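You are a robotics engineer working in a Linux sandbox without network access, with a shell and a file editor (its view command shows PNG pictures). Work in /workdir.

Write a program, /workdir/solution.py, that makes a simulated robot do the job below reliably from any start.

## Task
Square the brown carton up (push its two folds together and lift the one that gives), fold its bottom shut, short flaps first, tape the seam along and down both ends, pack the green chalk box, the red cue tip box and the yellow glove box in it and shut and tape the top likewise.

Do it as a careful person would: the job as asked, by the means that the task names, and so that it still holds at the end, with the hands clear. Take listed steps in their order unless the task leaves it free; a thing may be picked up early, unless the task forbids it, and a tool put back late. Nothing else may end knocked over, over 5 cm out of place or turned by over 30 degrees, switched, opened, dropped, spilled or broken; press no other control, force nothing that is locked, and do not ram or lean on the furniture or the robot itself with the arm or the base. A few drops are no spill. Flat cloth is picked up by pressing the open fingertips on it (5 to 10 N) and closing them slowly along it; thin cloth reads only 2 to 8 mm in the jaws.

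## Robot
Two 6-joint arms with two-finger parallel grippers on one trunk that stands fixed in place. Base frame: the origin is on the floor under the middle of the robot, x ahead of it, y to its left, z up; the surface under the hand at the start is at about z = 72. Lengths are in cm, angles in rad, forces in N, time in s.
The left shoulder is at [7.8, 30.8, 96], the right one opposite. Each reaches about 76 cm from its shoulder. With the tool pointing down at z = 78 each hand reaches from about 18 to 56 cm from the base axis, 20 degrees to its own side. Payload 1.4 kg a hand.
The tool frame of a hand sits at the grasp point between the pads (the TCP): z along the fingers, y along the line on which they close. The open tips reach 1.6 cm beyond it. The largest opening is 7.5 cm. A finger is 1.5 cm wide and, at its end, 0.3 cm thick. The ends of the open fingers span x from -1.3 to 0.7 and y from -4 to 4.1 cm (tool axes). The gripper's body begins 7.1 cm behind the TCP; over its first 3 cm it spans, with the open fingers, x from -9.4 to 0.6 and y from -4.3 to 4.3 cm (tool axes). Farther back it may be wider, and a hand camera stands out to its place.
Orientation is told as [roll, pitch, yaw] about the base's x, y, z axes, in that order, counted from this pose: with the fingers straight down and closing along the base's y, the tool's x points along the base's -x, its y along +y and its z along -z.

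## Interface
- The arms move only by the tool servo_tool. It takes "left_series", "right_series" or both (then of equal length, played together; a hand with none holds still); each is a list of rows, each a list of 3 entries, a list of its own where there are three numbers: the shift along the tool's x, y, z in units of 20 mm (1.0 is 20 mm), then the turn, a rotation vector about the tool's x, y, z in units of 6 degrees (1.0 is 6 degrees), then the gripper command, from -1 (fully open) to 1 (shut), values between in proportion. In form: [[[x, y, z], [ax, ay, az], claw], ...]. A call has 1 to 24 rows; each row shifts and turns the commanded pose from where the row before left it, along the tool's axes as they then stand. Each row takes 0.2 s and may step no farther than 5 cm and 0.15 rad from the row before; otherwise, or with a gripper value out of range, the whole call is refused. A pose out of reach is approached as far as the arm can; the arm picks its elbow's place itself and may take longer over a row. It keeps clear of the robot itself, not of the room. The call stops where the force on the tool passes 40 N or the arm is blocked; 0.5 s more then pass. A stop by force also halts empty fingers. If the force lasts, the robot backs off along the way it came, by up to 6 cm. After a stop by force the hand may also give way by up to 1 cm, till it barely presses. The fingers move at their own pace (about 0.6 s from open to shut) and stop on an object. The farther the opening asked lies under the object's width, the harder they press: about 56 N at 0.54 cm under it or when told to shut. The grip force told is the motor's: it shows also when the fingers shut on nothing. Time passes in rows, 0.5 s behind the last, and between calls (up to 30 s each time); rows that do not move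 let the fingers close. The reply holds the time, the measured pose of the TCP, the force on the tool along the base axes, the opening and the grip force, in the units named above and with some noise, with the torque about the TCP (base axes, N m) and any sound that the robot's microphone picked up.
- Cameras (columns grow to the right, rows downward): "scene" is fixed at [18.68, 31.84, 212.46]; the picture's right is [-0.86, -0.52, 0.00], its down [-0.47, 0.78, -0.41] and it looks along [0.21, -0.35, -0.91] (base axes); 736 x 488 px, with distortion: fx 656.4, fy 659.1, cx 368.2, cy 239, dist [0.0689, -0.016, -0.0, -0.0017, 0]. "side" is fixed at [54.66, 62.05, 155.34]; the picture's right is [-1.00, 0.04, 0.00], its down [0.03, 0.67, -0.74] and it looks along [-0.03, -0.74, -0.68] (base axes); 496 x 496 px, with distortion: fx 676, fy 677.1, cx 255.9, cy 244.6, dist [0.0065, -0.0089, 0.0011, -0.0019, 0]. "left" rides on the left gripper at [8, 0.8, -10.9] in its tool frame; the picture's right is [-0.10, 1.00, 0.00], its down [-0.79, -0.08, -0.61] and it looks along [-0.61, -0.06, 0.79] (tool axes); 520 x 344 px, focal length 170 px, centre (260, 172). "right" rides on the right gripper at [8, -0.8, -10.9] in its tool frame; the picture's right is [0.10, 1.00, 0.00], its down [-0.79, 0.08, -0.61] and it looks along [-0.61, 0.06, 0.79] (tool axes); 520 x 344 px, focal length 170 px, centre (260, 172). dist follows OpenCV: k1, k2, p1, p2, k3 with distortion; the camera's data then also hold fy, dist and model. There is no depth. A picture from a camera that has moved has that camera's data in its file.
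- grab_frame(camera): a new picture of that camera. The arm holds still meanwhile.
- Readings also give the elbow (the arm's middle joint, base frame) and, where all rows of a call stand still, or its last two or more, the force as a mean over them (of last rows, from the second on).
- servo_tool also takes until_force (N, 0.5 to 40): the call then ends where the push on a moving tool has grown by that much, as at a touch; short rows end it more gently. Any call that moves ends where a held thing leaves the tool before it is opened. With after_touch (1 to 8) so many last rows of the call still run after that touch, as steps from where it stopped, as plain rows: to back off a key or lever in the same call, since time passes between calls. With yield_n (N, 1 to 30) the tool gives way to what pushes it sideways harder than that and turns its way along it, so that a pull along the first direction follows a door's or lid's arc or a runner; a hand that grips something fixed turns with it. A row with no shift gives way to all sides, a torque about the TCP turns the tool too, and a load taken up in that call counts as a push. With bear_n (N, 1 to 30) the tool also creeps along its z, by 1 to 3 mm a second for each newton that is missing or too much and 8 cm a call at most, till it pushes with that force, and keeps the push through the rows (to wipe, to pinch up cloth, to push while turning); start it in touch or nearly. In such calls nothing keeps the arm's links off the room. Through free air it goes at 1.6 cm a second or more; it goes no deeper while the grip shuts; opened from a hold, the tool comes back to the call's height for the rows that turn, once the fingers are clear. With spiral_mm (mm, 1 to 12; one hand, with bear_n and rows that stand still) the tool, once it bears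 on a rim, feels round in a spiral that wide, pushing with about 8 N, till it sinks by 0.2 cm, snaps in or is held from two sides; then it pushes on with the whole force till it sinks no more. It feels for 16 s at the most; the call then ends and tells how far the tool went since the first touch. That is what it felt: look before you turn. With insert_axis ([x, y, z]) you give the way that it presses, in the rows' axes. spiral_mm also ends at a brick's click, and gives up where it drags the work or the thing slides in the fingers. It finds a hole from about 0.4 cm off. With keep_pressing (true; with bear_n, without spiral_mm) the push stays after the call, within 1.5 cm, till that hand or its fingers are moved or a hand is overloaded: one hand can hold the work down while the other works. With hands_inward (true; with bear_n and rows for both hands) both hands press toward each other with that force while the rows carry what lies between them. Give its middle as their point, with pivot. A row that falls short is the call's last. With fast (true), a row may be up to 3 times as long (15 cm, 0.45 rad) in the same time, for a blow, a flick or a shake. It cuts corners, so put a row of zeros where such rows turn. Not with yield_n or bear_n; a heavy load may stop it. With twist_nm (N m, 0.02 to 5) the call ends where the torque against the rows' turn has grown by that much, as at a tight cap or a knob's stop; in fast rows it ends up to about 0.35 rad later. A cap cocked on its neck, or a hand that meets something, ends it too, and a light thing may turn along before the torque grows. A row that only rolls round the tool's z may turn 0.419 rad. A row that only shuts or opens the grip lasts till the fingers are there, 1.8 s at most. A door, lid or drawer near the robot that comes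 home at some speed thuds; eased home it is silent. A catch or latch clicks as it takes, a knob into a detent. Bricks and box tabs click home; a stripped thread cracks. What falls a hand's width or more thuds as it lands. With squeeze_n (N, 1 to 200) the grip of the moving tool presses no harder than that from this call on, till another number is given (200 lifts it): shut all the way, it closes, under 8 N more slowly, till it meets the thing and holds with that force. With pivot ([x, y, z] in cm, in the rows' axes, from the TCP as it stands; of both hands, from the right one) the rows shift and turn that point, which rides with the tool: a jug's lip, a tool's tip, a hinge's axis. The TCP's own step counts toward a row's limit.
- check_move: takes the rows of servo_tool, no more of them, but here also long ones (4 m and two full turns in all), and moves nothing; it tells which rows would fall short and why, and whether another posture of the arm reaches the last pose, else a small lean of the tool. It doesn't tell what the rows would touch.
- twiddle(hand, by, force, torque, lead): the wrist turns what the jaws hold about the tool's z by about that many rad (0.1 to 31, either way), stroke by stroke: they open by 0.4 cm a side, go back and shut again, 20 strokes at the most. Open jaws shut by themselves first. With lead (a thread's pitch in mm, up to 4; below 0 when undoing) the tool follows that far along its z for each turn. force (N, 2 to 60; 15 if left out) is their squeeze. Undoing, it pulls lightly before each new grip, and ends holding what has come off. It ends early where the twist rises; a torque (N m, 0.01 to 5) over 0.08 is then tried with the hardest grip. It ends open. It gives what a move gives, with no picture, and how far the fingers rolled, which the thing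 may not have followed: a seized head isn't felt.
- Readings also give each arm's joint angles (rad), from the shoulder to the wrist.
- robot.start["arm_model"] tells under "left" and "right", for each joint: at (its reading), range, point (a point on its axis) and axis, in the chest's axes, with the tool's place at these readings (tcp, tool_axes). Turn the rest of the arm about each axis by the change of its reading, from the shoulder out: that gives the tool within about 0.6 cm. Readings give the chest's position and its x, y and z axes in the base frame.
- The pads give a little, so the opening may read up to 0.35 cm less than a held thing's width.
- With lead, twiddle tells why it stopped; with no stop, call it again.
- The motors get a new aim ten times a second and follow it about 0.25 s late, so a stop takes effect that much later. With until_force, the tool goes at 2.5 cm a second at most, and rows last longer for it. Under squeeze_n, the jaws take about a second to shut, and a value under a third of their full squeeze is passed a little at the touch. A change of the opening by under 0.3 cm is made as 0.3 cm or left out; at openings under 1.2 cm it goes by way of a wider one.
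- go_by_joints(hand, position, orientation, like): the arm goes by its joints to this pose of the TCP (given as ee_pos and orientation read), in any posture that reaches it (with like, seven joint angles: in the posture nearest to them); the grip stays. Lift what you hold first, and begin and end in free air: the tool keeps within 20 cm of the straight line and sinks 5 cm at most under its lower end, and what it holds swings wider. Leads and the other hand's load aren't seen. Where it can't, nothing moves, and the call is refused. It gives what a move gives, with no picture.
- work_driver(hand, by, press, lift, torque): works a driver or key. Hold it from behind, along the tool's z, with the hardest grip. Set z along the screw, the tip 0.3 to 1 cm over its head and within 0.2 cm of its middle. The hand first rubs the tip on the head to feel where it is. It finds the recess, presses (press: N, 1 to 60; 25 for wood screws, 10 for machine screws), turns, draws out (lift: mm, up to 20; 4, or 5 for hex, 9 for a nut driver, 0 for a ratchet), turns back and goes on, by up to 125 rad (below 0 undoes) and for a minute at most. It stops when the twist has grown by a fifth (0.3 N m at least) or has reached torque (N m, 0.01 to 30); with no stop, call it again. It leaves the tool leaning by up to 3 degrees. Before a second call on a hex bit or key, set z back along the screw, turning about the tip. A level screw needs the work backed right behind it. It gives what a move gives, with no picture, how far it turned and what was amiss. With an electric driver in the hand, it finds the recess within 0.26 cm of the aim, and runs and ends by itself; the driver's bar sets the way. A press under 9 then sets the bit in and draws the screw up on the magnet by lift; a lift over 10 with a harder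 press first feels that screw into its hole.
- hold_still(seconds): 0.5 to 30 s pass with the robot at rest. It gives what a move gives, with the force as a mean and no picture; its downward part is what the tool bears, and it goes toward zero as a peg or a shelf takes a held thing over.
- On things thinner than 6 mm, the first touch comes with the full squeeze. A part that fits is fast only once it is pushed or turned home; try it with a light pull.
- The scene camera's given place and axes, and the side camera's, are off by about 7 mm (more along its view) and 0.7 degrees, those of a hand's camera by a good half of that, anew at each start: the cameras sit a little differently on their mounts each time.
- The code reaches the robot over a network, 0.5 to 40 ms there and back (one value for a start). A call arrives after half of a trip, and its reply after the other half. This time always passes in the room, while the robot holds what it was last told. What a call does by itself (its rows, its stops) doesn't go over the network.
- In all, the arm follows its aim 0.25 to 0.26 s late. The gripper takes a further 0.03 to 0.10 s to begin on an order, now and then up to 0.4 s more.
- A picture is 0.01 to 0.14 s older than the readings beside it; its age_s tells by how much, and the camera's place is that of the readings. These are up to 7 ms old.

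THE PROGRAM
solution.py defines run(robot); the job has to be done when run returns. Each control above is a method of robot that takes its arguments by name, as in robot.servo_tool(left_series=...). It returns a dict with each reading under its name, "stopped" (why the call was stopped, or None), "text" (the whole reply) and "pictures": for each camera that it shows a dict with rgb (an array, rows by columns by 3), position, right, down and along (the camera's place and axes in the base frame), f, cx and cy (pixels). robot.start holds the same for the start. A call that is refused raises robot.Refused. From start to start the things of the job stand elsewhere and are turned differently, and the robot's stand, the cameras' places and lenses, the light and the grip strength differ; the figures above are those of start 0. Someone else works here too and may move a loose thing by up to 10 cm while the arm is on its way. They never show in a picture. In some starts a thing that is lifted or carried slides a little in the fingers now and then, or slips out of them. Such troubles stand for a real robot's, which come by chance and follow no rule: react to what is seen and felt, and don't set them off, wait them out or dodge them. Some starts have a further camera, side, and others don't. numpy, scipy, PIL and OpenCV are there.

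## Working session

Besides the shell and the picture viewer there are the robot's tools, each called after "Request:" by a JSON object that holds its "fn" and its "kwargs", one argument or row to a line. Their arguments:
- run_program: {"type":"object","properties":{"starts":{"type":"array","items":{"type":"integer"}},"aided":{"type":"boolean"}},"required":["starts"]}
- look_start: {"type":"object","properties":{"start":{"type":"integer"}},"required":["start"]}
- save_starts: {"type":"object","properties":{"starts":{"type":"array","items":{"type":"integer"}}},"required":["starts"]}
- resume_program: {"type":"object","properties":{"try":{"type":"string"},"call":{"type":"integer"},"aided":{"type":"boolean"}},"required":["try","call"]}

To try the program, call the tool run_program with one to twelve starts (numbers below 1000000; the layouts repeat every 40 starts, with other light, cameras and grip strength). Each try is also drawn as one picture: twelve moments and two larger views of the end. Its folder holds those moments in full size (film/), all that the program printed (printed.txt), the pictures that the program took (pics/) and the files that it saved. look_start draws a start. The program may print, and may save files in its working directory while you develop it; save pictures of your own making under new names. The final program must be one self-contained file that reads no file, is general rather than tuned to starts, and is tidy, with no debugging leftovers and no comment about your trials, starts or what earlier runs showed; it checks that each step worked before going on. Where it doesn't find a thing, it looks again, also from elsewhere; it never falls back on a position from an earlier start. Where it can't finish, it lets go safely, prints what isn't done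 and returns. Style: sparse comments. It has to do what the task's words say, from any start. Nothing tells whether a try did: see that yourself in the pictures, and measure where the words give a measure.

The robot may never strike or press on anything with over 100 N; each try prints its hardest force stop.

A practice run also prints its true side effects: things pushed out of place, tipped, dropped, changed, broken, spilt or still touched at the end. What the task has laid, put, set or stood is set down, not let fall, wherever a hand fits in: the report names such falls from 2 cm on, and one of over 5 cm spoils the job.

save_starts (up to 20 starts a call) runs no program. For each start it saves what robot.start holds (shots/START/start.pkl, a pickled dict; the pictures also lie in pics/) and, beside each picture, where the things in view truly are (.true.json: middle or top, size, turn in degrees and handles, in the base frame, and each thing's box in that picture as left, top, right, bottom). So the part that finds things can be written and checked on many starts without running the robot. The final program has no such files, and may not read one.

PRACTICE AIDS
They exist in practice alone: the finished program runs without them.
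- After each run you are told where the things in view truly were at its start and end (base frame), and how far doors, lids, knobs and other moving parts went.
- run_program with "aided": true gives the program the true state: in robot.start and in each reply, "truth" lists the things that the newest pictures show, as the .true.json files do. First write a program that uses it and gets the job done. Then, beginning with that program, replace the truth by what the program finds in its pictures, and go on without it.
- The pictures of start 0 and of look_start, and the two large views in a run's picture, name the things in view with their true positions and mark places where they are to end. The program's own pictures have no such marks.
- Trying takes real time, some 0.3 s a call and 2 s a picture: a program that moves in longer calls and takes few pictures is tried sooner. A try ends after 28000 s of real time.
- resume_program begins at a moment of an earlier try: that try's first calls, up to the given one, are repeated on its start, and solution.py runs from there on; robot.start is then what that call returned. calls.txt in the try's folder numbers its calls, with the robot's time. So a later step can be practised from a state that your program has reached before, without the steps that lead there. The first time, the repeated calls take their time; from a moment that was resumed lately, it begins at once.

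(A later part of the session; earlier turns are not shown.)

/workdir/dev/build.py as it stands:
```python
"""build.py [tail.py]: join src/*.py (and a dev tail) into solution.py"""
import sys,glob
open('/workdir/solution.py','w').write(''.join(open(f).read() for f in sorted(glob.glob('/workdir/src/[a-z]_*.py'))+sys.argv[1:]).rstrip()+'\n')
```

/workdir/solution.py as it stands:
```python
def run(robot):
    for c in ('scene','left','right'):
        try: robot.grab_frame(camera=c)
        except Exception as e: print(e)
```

```bash
cd /workdir && python3 dev/build.py && wc -l solution.py && ls runs/120_start192/pics | tail -5
```

```text
2686 solution.py
678_scene.png
679_left.json
679_left.png
680_right.json
680_right.png
```

```bash
cd /workdir && cat src/h_job.py
```

```text
# ---------------------------------------------------------------- the job

def cheapest(poses, cost, check, tries=25, enough=.9):
    """The cheapest pose for which check gives room enough; each that fails makes those like it dearer."""
    scaled, dear, best = poses * np.resize([1, 1, .2], poses.shape[1]), cost.copy(), (-np.inf, None)
    for k in range(tries):
        i = dear.argmin()
        if dear[i] > 1e5:
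            break
        spare = check(poses[i])
        best = max(best, (5 * min(spare, enough) - cost[i] / 10, poses[i]), key=lambda entry: entry[0])
        if spare >= enough:
            break
        dear += min(2 + 3 * (enough - spare), 10) * np.exp(-((scaled - scaled[i]) ** 2).sum(1) / max(18, k))
        dear[i] = np.inf
    if best[1] is None:
        raise Trouble('there is no room on the table')
    return best[1]


def least(plans, enough=0):
    """The least room in a row of plans; those after one that has too little are not made."""
    spare = 3
    for plan in plans:
        spare = min(spare, plan().room)
        if spare < enough:
            break
    return spare


def reach(poses):
    return np.min([norm(poses[..., :2] - BASE[h][:2], axis=-1) for h in HANDS], 0)


def unless(allowed):
    return np.where(allowed, 0, 1e6)


class Job:
    def __init__(self, robot):
        self.arms = Arms(robot)
        self.bench = Bench(self.arms)
        self.work, self.home, self.troubles = None, None, 0

    # ------------------------------------------------------------ doing a step

    def get_ready(self, plan, thing):
        arms, bench, hands = self.arms, self.bench, list(plan.ready)
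        hulls = {h: hull(chain(h, joints(h, way.p, way.R)[0]), way.opening or 0, arms.load[h].balls) for h, way in plan.ready.items()}
        hands.sort(key=lambda h: -apart(hulls[h], arms.hull(OTHER[h])))
        first, sweep = hands[0], np.vstack([plan.sweep, hulls[hands[0]]])
        if apart(sweep, arms.hull(OTHER[first])) < 4.5:
            bench.watch(OTHER[first], thing, sweep)
        bench.go(first, plan.ready[first])
        if hands[1:] and bench.go(hands[1], plan.ready[hands[1]]):
            arms.travel(first, plan.ready[first], bench.blocks())

    def perform(self, thing, planner):
        """Plan a step, go to its start, make sure that the thing still lies there, and act."""
        off = np.inf
        for _ in range(4):
            plan = planner()
            if plan.room < -1.2:
                raise Trouble('the arms have no room for it')
            self.get_ready(plan, thing)
            if off > 2:
                off = self.bench.glance(thing)
                if off is None:
                    before = thing.but([])
                    self.bench.look(thing)
                    off = max(before.gap(thing.x), 1)
                if off > .6:
                    continue
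            try:
                return plan.act(self.arms)
            except Trouble:
                for h, way in plan.ready.items():
                    SHUNNED[h].append(way.R)
                raise
        raise Trouble(f'the {thing.name} does not stay in place')

    def step(self, thing, planner, doubt=1.5):
        """Do a step on a thing and look at what has come of it."""
        expected = self.perform(thing, planner)
        if expected is not None:
            thing.x = expected.x
        self.bench.look(thing, doubt)

    def recover(self, thing):
        """Let go, put back what is still held, and look for what has slipped out."""
        arms, bench, things = self.arms, self.bench, [thing]
        arms.wait(1)
        for h, load in arms.load.items():
            if load.thing and arms.width(h) < .8:
                load.thing.x, arms.load[h] = load.thing.carried(load.origin, *arms.pose(h)), EMPTY
                things += [load.thing] * (load.thing is not thing)
        arms.let_go()
        for h in filter(arms.carrying, HANDS):
            bench.set_down(h)
        for thing in things:
            with suppress(Trouble):
                bench.look(thing, 3)

    def until(self, done, act, thing, tries=3):
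        """Act till it is done, recovering from trouble."""
        why = 'it does not get there'
        for _ in range(tries):
            if done():
                return
            try:
                act()
            except Trouble as trouble:
                why, self.troubles = str(trouble), self.troubles + 1
                print('Trouble:', why)
                self.recover(thing())
        if not done():
            raise Trouble(why)

    def tip(self, planner):
        """Tip the carton by a quarter turn, and see how far it has gone over."""
        bench, carton = self.bench, self.bench.carton
        further = [carton.tipped().tipped()] if isinstance(carton, Standing) else []
        try:
            tipped = self.perform(carton, lambda: planner(carton, bench.blocks(carton)))
        except Trouble:
            self.arms.let_go()
            turns = (0, 60, -60) if isinstance(carton, Lying) else (0,)
            bench.identify(*bench.seek(carton, *(carton.tipped().but(carton.x[2] + a, 2) for a in turns), *further))
            raise
        bench.identify(tipped, carton, *further)

    def standing_up(self, carton, blocks):
        return standing_up(carton, self.work, blocks, self.bench.safe)

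    # ------------------------------------------------------------ choosing places

    def grid(self, back, along, turns):
        """Poses given by their distances from the table's edges."""
        back, along, turns = combinations(back, along, turns)
        return np.c_[(self.bench.corner + np.c_[back, along] @ self.bench.inward)[:, :2], turns]

    def loose_boxes(self):
        return [box for box in self.bench.boxes if not box.floor]

    def crowding(self, points):
        """The cost of the boxes that would have to give way to the points."""
        deep = np.array([np.maximum(1.2 - distance(points, box.blocks()).min(-1), 0) for box in self.loose_boxes()])
        return (12 * (deep > .4) + 3 * deep).sum(0)

    def blocking(self, zone):
        return [box for box in self.loose_boxes() if distance(zone, box.blocks()).min() < .8]

    def slides(self, box, blocks):
        """Places to which a box can slide without meeting anything."""
        poses = self.grid(np.arange(4, 48, 2), np.arange(4, 70, 2), [box.x[2]])
        poses = poses[(box.gap(poses) > 1.5) & (box.gap(poses) < 36) & (self.bench.inside(box.outline(poses)).min((1, 2)) > 1)]
        return poses[box.meeting(box.toward(poses, 10), blocks[1:], .4) < .15]

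    def lifts(self, box, blocks):
        """Free places to which a box could be lifted."""
        poses = self.grid(np.arange(4, 38, 2.5), np.arange(4, 100, 2.5), box.x[2] + vec(1, 45, 90, -45))
        poses = poses[(reach(poses) < 54) & (reach(box.x) < 60) & (self.bench.inside(box.outline(poses)).min((1, 2)) > .5)]
        return poses[distance(box.outline(poses), blocks[1:]).min(1) > 1]

    def parking(self, box, zone, blocks):
        """A place for a box that is clear of the zone and within reach, or None."""
        def clear(points):
            return distance((points - (poses * [1, 1, 0] + TABLE * Z)[:, None]) @ spin(2, poses[:, 2] * DEG), box.parts()).min(1)

        def check(x):
            return (sliding if x[2] == box.x[2] else lifting)(box, x, blocks).room

        poses = np.vstack([self.slides(box, blocks), self.lifts(box, blocks)])
        poses = poses[(clear(zone) > 1.6) & (reach(poses) < 70)]
        if len(poses):
            cost = (norm(poses[:, :2] - box.x[:2], axis=1) / 3 + 6 * (poses[:, 2] != box.x[2]) + np.maximum(reach(poses) - 48, 0) / 3
                    + np.maximum(30 - poses[:, 0], 0) + np.maximum(24 - norm(poses[:, :2] - self.home.x[:2] - [8, 0], axis=1), 0)
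                    + np.maximum(3 - clear(zone), 0) + 4 * np.maximum(3 - clear(Standing(np.zeros(8)).outline(self.work)), 0))
            goal = cheapest(poses, cost, check, 10)
            return goal if check(goal) > 0 else None

    def clearing(self, zone):
        """The moves that take the boxes out of the zone, or None."""
        for order in itertools.permutations(self.blocking(zone)):
            moves = []
            for i, box in enumerate(order):
                goal = self.parking(box, zone, self.bench.blocks(*order[:i + 1]) + [
                    grown(b, .6) for other, x in moves for b in other.but(x).blocks()])
                if goal is None:
                    break
                moves.append((box, goal))
            else:
                return moves

    def squaring_zone(self, x):
        """Points that the flat carton passes on its way to x, and where the left fingers need room there."""
        carton = self.bench.carton
        fingers = vec([-13.5, 0, 1], [-15, -2, 1], [-15, 2, 1], [-17, -1, 1], [-13.5, -4, 1], [-13.5, 4, 1], [1, -15, 1])
        return np.concatenate([carton.outline(carton.x[:3] + u * (x - carton.x[:3])) for u in (.33, .66, 1)]
                              + [place(x * [1, 1, 0] + TABLE * Z, spin(2, x[..., 2] * DEG), fingers)], -2)

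    def room_to_square(self, carton, blocks):
        return least([lambda: overfolding(shoved(carton).but(30, 3), blocks), lambda: squaring(carton, blocks),
                      lambda: self.standing_up(shoved(carton).but(88, 3), blocks)], -1)

    def squaring_place(self):
        bench, carton, boxes = self.bench, self.bench.carton, self.loose_boxes()
        dx, dy, turned = combinations(np.arange(-14, 17, 2), np.arange(-16, 19, 2), np.arange(-18, 73, 6))
        poses = carton.x[:3] + np.c_[dx, dy, turned]
        at, e = poses * [1, 1, 0] + TABLE * Z, heading(poses[:, 2])
        feet = np.stack([at - 14 * e, at + 29 * e, at - 12 * np.cross(Z, e)], 1)
        clear_of_plate = np.min([(at + along * e - aside * np.cross(Z, e))[:, 0] for along, aside in ((25.5, 12.6), (0, 28))], 0) > 15.5
        poses = poses[clear_of_plate & (feet[:, 1, 0] > 18.5) & (bench.inside(feet).min((1, 2)) > 1) & (abs(poses[:, 2] + 120) < 26)]
        zone, others = self.squaring_zone(poses), bench.blocks(carton, *boxes)[1:]
        behind = poses * [1, 1, 0] + (TABLE + 1) * Z + 32 * heading(poses[:, 2])
        gap, now = carton.gap(poses), intrusion(self.squaring_zone(carton.x[:3]), others)
        cost = (gap / 3 + 3 * (gap > 0) + self.crowding(zone) + np.maximum(abs(poses[:, 2] + 122) - 9, 0) / 3
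                + np.maximum(bench.inside(poses * [1, 1, 0])[:, 0] - 20, 0) + np.maximum(5 - distance(behind, others), 0)
                + np.maximum(3 - distance(carton.outline(poses), others).min(1), 0) + unless(intrusion(zone, others) < 1.2 * now + .1))

        def check(x):
            zone = self.squaring_zone(x)
            blocks = bench.blocks(carton, *self.blocking(zone))
            spare = self.room_to_square(carton.but(x), blocks)
            if spare > 0 and carton.gap(x):
                spare = min(spare, dragging(carton, x, blocks).room)
            return min(spare, -1) if spare > 0 and self.clearing(zone) is None else spare

        return cheapest(poses, cost, check, 40)

    def way_to(self, x):
        """Points that the standing carton passes on its way to x."""
        now = self.bench.carton.x
        carton = Standing([*now[:2], x[2] + wrap(now[2] - x[2], 180), 0, 0, 0, 0, 0])
        return np.vstack([carton.outline(pose) for pose in carton.toward(x, 4)])

    def room_to_close(self, carton, gone, enough=0):
        """The least room in folding and taping the carton where it stands, once these other things are gone."""
        bench, gun, plain = self.bench, self.bench.gun, carton.but([0, 0, 0, 0, 0], 3)
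        shorts, longs = plain.but([92, 92], 4), plain.but([92, 92, 50, 50], 4)
        blocks, bare = bench.blocks(bench.carton, *gone), bench.blocks(bench.carton, gun, *gone)
        return least([lambda: taping(longs, bare), lambda: folding_shorts(plain, blocks),
                      lambda: folding_long(shorts, 2, blocks), lambda: folding_long(shorts.but(50, 6), 3, blocks),
                      lambda: taking(gun.but(self.gun_place(longs, bare)), bare + longs.blocks())]
                     + [lambda: rolling(plain, blocks), lambda: rolling(plain.tipped(), blocks)] * (not carton.upright), enough)

    def working_place(self):
        """Where the carton can be shut and taped either way up; the arms do it best on a line across the table."""
        bench, carton = self.bench, Standing(np.zeros(8))
        poses = self.grid(np.arange(10, 29, 1.5), np.arange(14, 46, 1.5), np.arange(130, 156, 2.5))
        far, left, feet = poses[:, :2] @ heading(-45)[:2], poses[:, :2] @ heading(45)[:2], carton.outline(poses)
        cost = (abs(left - np.interp(far, [24, 30, 36, 42], [31, 29, 24.5, 18.5])) / 1.5 + abs(far - 34.5) / 2
                + abs(poses[:, 2] - np.interp(far, [24, 33, 38, 42], [147, 140, 140, 145])) / 3 + self.crowding(feet)
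                + 2 * np.maximum(4 - distance(feet, bench.gun.blocks()).min(1), 0) + unless(bench.safe(feet) > 1))

        def check(x):
            spare = min(self.room_to_close(Standing([*x, 0, 0, 0, 0, 0], upright), bench.boxes, -2)
                        for upright in {bench.carton.upright, True})
            return -1 if spare > 0 and self.work is not None and self.clearing(self.way_to(x)) is None else spare

        return cheapest(poses, cost, check, 20, 1)

    def gun_place(self, carton, blocks):
        """The nearest place from which the gun can be picked up and where it is out of the carton's way."""
        bench, gun = self.bench, self.bench.gun
        dx, dy, turned = combinations(np.arange(-4, 25, 2), np.arange(-16, 21, 2), np.arange(-90, 11, 10))
        poses = gun.x + np.c_[dx, dy, turned]
        grasp = poses[:, 0] + (spin(2, poses[:, 2] * DEG) @ HOLD[0])[:, 0]
        poses = poses[(grasp > 20) & (grasp < 36) & (abs(poses[:, 2] + 85) < 45)]
        gap = distance(gun.outline(poses), carton.blocks()[:4]).min(1)
        cost = (gun.gap(poses) / 2 + 2 * np.maximum(6 - gap, 0)
                + unless((gap > 1) & (gun.meeting(gun.toward(poses, 3), blocks[1:], 1.5) < .3) & (bench.safe(gun.outline(poses)) > 0)))
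        return cheapest(poses, cost, lambda x: taking(gun.but(x), blocks + carton.blocks()).room, 80, 1.3)

    # ------------------------------------------------------------ the steps

    def slide(self, box, goal):
        before, goal = box.but([]), box.x + (goal - box.x) * min(1, 18 / norm(goal[:2] - box.x[:2]))
        self.step(box, lambda: sliding(box, goal, self.bench.blocks(box)), 2)
        if norm(box.at - before.at) < norm(goal[:2] - before.x[:2]) / 3:
            box.pressure = 10

    def topple(self, box):
        """Lay a box that has rolled onto its edge flat again."""
        blocks = self.bench.blocks(box)
        goals = [box.x + way * box.axes[:, 1] for way in (5, -5)]
        self.slide(box, min(goals, key=lambda x: box.meeting([x], blocks[1:]) + reach(x) / 20
                            + 5 * (self.bench.inside(box.outline(x)).min() < 2) - min(sliding(box, x, blocks).room, 0)))

    def clear(self, zone):
        """Take the boxes out of the zone, as far as there are places for them."""
        moves = []

        def done():
            moves[:] = self.clearing(zone) or []
            return not moves

        def act():
            box, goal = moves[0]
            if goal[2] == box.x[2]:
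                return self.slide(box, goal)
            self.bench.set_down(*self.perform(box, lambda: lifting(box, goal, self.bench.blocks(box))))
            self.bench.look(box)

        self.until(done, act, lambda: moves[0][0], 6)

    def square(self):
        bench, carton, tried = self.bench, self.bench.carton, []

        def planner():
            if carton.x[3] > 14:
                return overfolding(carton, bench.blocks(carton))
            return squaring(carton, bench.blocks(carton), (0, .1, -.1)[len(tried) % 3], 35 if len(tried) > 1 else 32)

        def act():
            if carton.x[3] > 14:
                cramped = planner().room < -.5
            else:
                cramped = self.room_to_square(carton, bench.blocks(carton)) < (.8 if len(tried) > 2 else .3)
            if cramped:
                goal = self.squaring_place()
                self.clear(self.squaring_zone(goal))
                if carton.gap(goal) > 2:
                    return self.step(carton, lambda: dragging(carton, goal, bench.blocks(carton)))
            try:
                self.step(carton, planner)
            finally:
                tried.append(carton.x[3])

        self.until(lambda: carton.x[3] > 76, act, lambda: carton, 20)

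    def drag(self, goal):
        bench = self.bench
        self.step(bench.carton, lambda: shifting(bench.carton, goal, bench.blocks(bench.carton), bench.safe))

    def shift(self, spare=.6):
        """Drag the standing carton toward the working place till it stands well."""
        bench = self.bench

        def act():
            self.clear(self.way_to(self.work))
            self.drag(self.work)

        with suppress(Trouble):
            self.until(lambda: self.workable(bench.carton, spare), act, lambda: bench.carton, 3)

    def workable(self, carton, spare):
        bench = self.bench
        if abs(carton.x[3]) > 10 or bench.safe(carton.outline()) < -1:
            return False
        return carton.gap(self.work) < 2 or self.room_to_close(carton, [], spare) > spare

    def stand_up(self):
        bench = self.bench
        if self.clearing(self.way_to(self.work)) is None:
            self.work = self.working_place()
        self.clear(self.way_to(self.work))

        def act():
            self.square()
            self.tip(self.standing_up)

        self.until(lambda: isinstance(bench.carton, Standing), act, lambda: bench.carton)
        self.shift()

    def move_gun(self, goal, good, tries=7):
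        gun = self.bench.gun

        def act():
            pose = goal()
            self.step(gun, lambda: better(way(gun, pose, self.bench.blocks(gun)) for way in (nudging, hauling, shoving)), 2)

        self.until(good, act, lambda: gun, tries)

    def fold(self):
        bench, carton, tried = self.bench, self.bench.carton, []
        if carton.upright:
            self.work = self.working_place()

        def act():
            k = 2 if carton.x[6] < 36 else 3
            if carton.x[6:].min() < 25:
                self.shift(.3)
            if carton.x[4:6].min() > 85:
                return self.step(carton, lambda: folding_long(carton, k, bench.blocks(carton)))
            tried.append(True)
            if len(tried) % 2 == 0 and carton.x[6:].max() < 8:
                self.step(carton, lambda: spreading(carton, bench.blocks(carton)))
            self.step(carton, lambda: folding_shorts(carton, bench.blocks(carton)))

        self.until(lambda: carton.x[4:6].min() > 85 and carton.x[6:].min() > 36, act, lambda: carton, 9)

    def tape(self):
        """Tape the seam, and once more while the strip has not sounded and looked whole."""
        bench, gun, carton, passes = self.bench, self.bench.gun, self.bench.carton, []

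        def goal():
            return self.gun_place(carton, bench.blocks(gun, carton))

        def act():
            bench.look(gun)
            self.move_gun(goal, lambda: taking(gun, bench.blocks(gun)).room > .4 or gun.gap(goal()) < 1.5)
            self.perform(gun, lambda: taking(gun, bench.blocks(gun)))
            sounded = self.perform(carton, lambda: taping(carton, bench.blocks(carton), bench.slip))
            bench.set_down('right')
            bench.look(carton)
            seam, ends = np.split(bench.tape_seen(carton), [4])
            passes.append(int(sounded) + int(seam.min() > 0 and ends.min() > -.5))
            if not done():
                carton.x[6:] = 50

        def done():
            return sum(passes) >= 2 and passes[-1] > 0

        self.until(done, act, lambda: carton, 7)

    def room_to_turn(self, carton):
        blocks = self.bench.blocks(self.bench.carton)
        return least([lambda: rolling(carton, blocks)] + [lambda: rolling(carton.tipped(), blocks)] * isinstance(carton, Standing))

    def turning_place(self):
        bench, carton = self.bench, self.bench.carton
        blocks, work = bench.blocks(carton), Standing([*self.work, 0, 0, 0, 0, 0])
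        home = (work if isinstance(carton, Standing) else work.tipped()).x[:3]
        poses = home + np.transpose(combinations(np.arange(-8, 7, 2), np.arange(-8, 13, 2), (-10, -5, 0, 5, 10)))
        cost = (carton.gap(poses) / 4 + carton.but(home).gap(poses) / 2 + 10 * carton.meeting(carton.toward(poses, 3), blocks[1:])
                + unless(bench.inside(poses * [1, 1, 0]).min(1) > min(bench.inside(home * [1, 1, 0]).min(), 10) - 1))
        return cheapest(poses, cost, lambda x: min(self.room_to_turn(carton.but(x)), hoisting(carton, x, blocks).room + .6))

    def turn_over(self):
        bench = self.bench

        def act():
            carton = bench.carton
            self.clear(carton.tipped().outline())
            if self.room_to_turn(carton) < .2:
                goal = self.turning_place()
                if carton.gap(goal) > 1.5:
                    return self.step(carton, lambda: hoisting(carton, goal, bench.blocks(carton)))
            self.tip(rolling)

        self.until(lambda: bench.carton.upright, act, lambda: bench.carton, 9)

    def packing_places(self, box, enough):
        """Where the carton and a box have to be for one hand to take the box and lower it in, or else to get nearer to that."""
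        bench, carton, most = self.bench, self.bench.carton, 52 if SLOTS[box.paint][0] else 46
        blocks = bench.blocks(carton, box)
        back, along = bench.inside(carton.at)
        stands = np.vstack([carton.x[:3], self.grid((12, 15), np.arange(16, 70, 3), [carton.x[2]]),
                            self.grid((back, back + 4), along + vec(-8, -4, 4, 8, 13), [carton.x[2]])])
        stands = stands[carton.meeting(carton.toward(stands, 6), bench.blocks(carton)[1:] + [UNDER_PLATE]) < .15]
        spots = self.slides(box, blocks)
        spots = np.vstack([box.x, spots[box.gap(spots) < 18]])
        i, j = combinations(range(len(stands)), range(len(spots)))
        paths = np.linspace(box.at + Z, spots * [1, 1, 0] + (TABLE + 1) * Z, 8, axis=1)
        clear = np.array([distance(paths, carton.but(x).blocks()[:4]) for x in stands])
        far, barred = [], []
        for h in HANDS:
            stand, spot, out = ((x - BASE[h]) * [1, 1, 0] for x in (stands[i], spots[j], box.x))
            far.append(np.maximum(norm(stand, axis=1) - most + 2, 0) + np.maximum(norm(spot, axis=1) - most, 0) * np.where(j, 1.5, 1))
            barred.append(5 * max(norm(out) - 74, 0) + (norm(out) > 64) * np.maximum(19 - abs(np.cross(stand, unit(out))[:, 2]), 0) * 2)
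        cost = (6 * (i > 0) + carton.gap(stands)[i] / 4 + 4 * (j > 0) + box.gap(spots)[j] / 6 + np.min(far, 0) + np.min(barred, 0)
                + (j > 0) * (unless(clear.min(2).ravel() > 4.5) + np.maximum(9 - clear[..., -1].ravel(), 0)))

        def check(x):
            there = carton.but(x[:3])
            if not box.gap(x[3:]):
                return packing(there, box, blocks).room
            spare = 2 * sliding(box, x[3:], blocks + [grown(b, .6) for b in there.blocks()]).room - 1
            return spare if spare < -.5 else np.clip(packing(there, box.but(x[3:]), blocks).room, -.5, spare)

        found = cheapest(np.c_[stands[i], spots[j]], cost, check, 110, enough)
        return found[:3], found[3:]

    def pack(self, box):
        bench, carton, before = self.bench, self.bench.carton, self.troubles

        def planner():
            return packing(carton, box, bench.blocks(carton, box))

        def done():
            if not box.floor and (abs((box.at - carton.at) @ carton.axes)[:2] < [9, 6]).all():
                box.floor = SLOTS[box.paint][1]
            return box.floor and not self.arms.carrying(*HANDS)

        def act():
            bench.look(box)
            if box.on_edge:
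                return self.topple(box)
            wanted = .3 + .3 * min(self.troubles - before, 4)
            if planner().room < wanted:
                stand, spot = self.packing_places(box, wanted + .3)
                if carton.gap(stand) > 1.5:
                    return self.drag(stand)
                if box.gap(spot) > 1:
                    return self.slide(box, spot)
            planned, (h, ways) = carton.but([]), self.perform(box, planner)
            self.perform(carton, lambda: lowering(carton, planned, box, h, ways))

        self.until(done, act, lambda: carton, 16)

    def put_gun_back(self):
        """Under the plate it can hardly be turned, so it is lined up in front of that first."""
        gun, goal = self.bench.gun, self.home.x
        before = vec(max(goal[0], 20), *goal[1:])
        self.bench.look(gun)
        with suppress(Trouble):
            self.move_gun(lambda: goal if gun.gap(before) < 3.5 or gun.x[0] < 18 else before, lambda: gun.near(goal, 2.8, 15), 6)
        self.move_gun(lambda: goal, lambda: gun.near(goal, 4, 22), 6)

    def begin(self):
        self.bench.survey()
        self.home, self.work = self.bench.gun.but([]), self.working_place()

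    def rest(self):
        for h in HANDS:
            self.bench.go(h, TOUR[h][-1])

    def steps(self):
        return [('finding the things', self.begin), ('squaring the carton up', self.square), ('standing it up', self.stand_up),
                ('folding its bottom shut', self.fold), ('taping its bottom', self.tape), ('turning it over', self.turn_over),
                *((f'packing the {box.name}', lambda box=box: self.pack(box)) for box in self.bench.boxes),
                ('folding its top shut', self.fold), ('taping its top', self.tape),
                ('putting the tape gun back', self.put_gun_back), ('drawing the hands back', self.rest)]


def run(robot):
    job = Job(robot)
    steps = job.steps()
    for i, (name, step) in enumerate(steps):
        try:
            step()
        except Trouble as trouble:
            print(f'Stopped while {name}: {trouble}. Not done:', '; '.join(name for name, _ in steps[i:]))
            job.arms.let_go()
            return
    print('The carton is packed and taped.')
```

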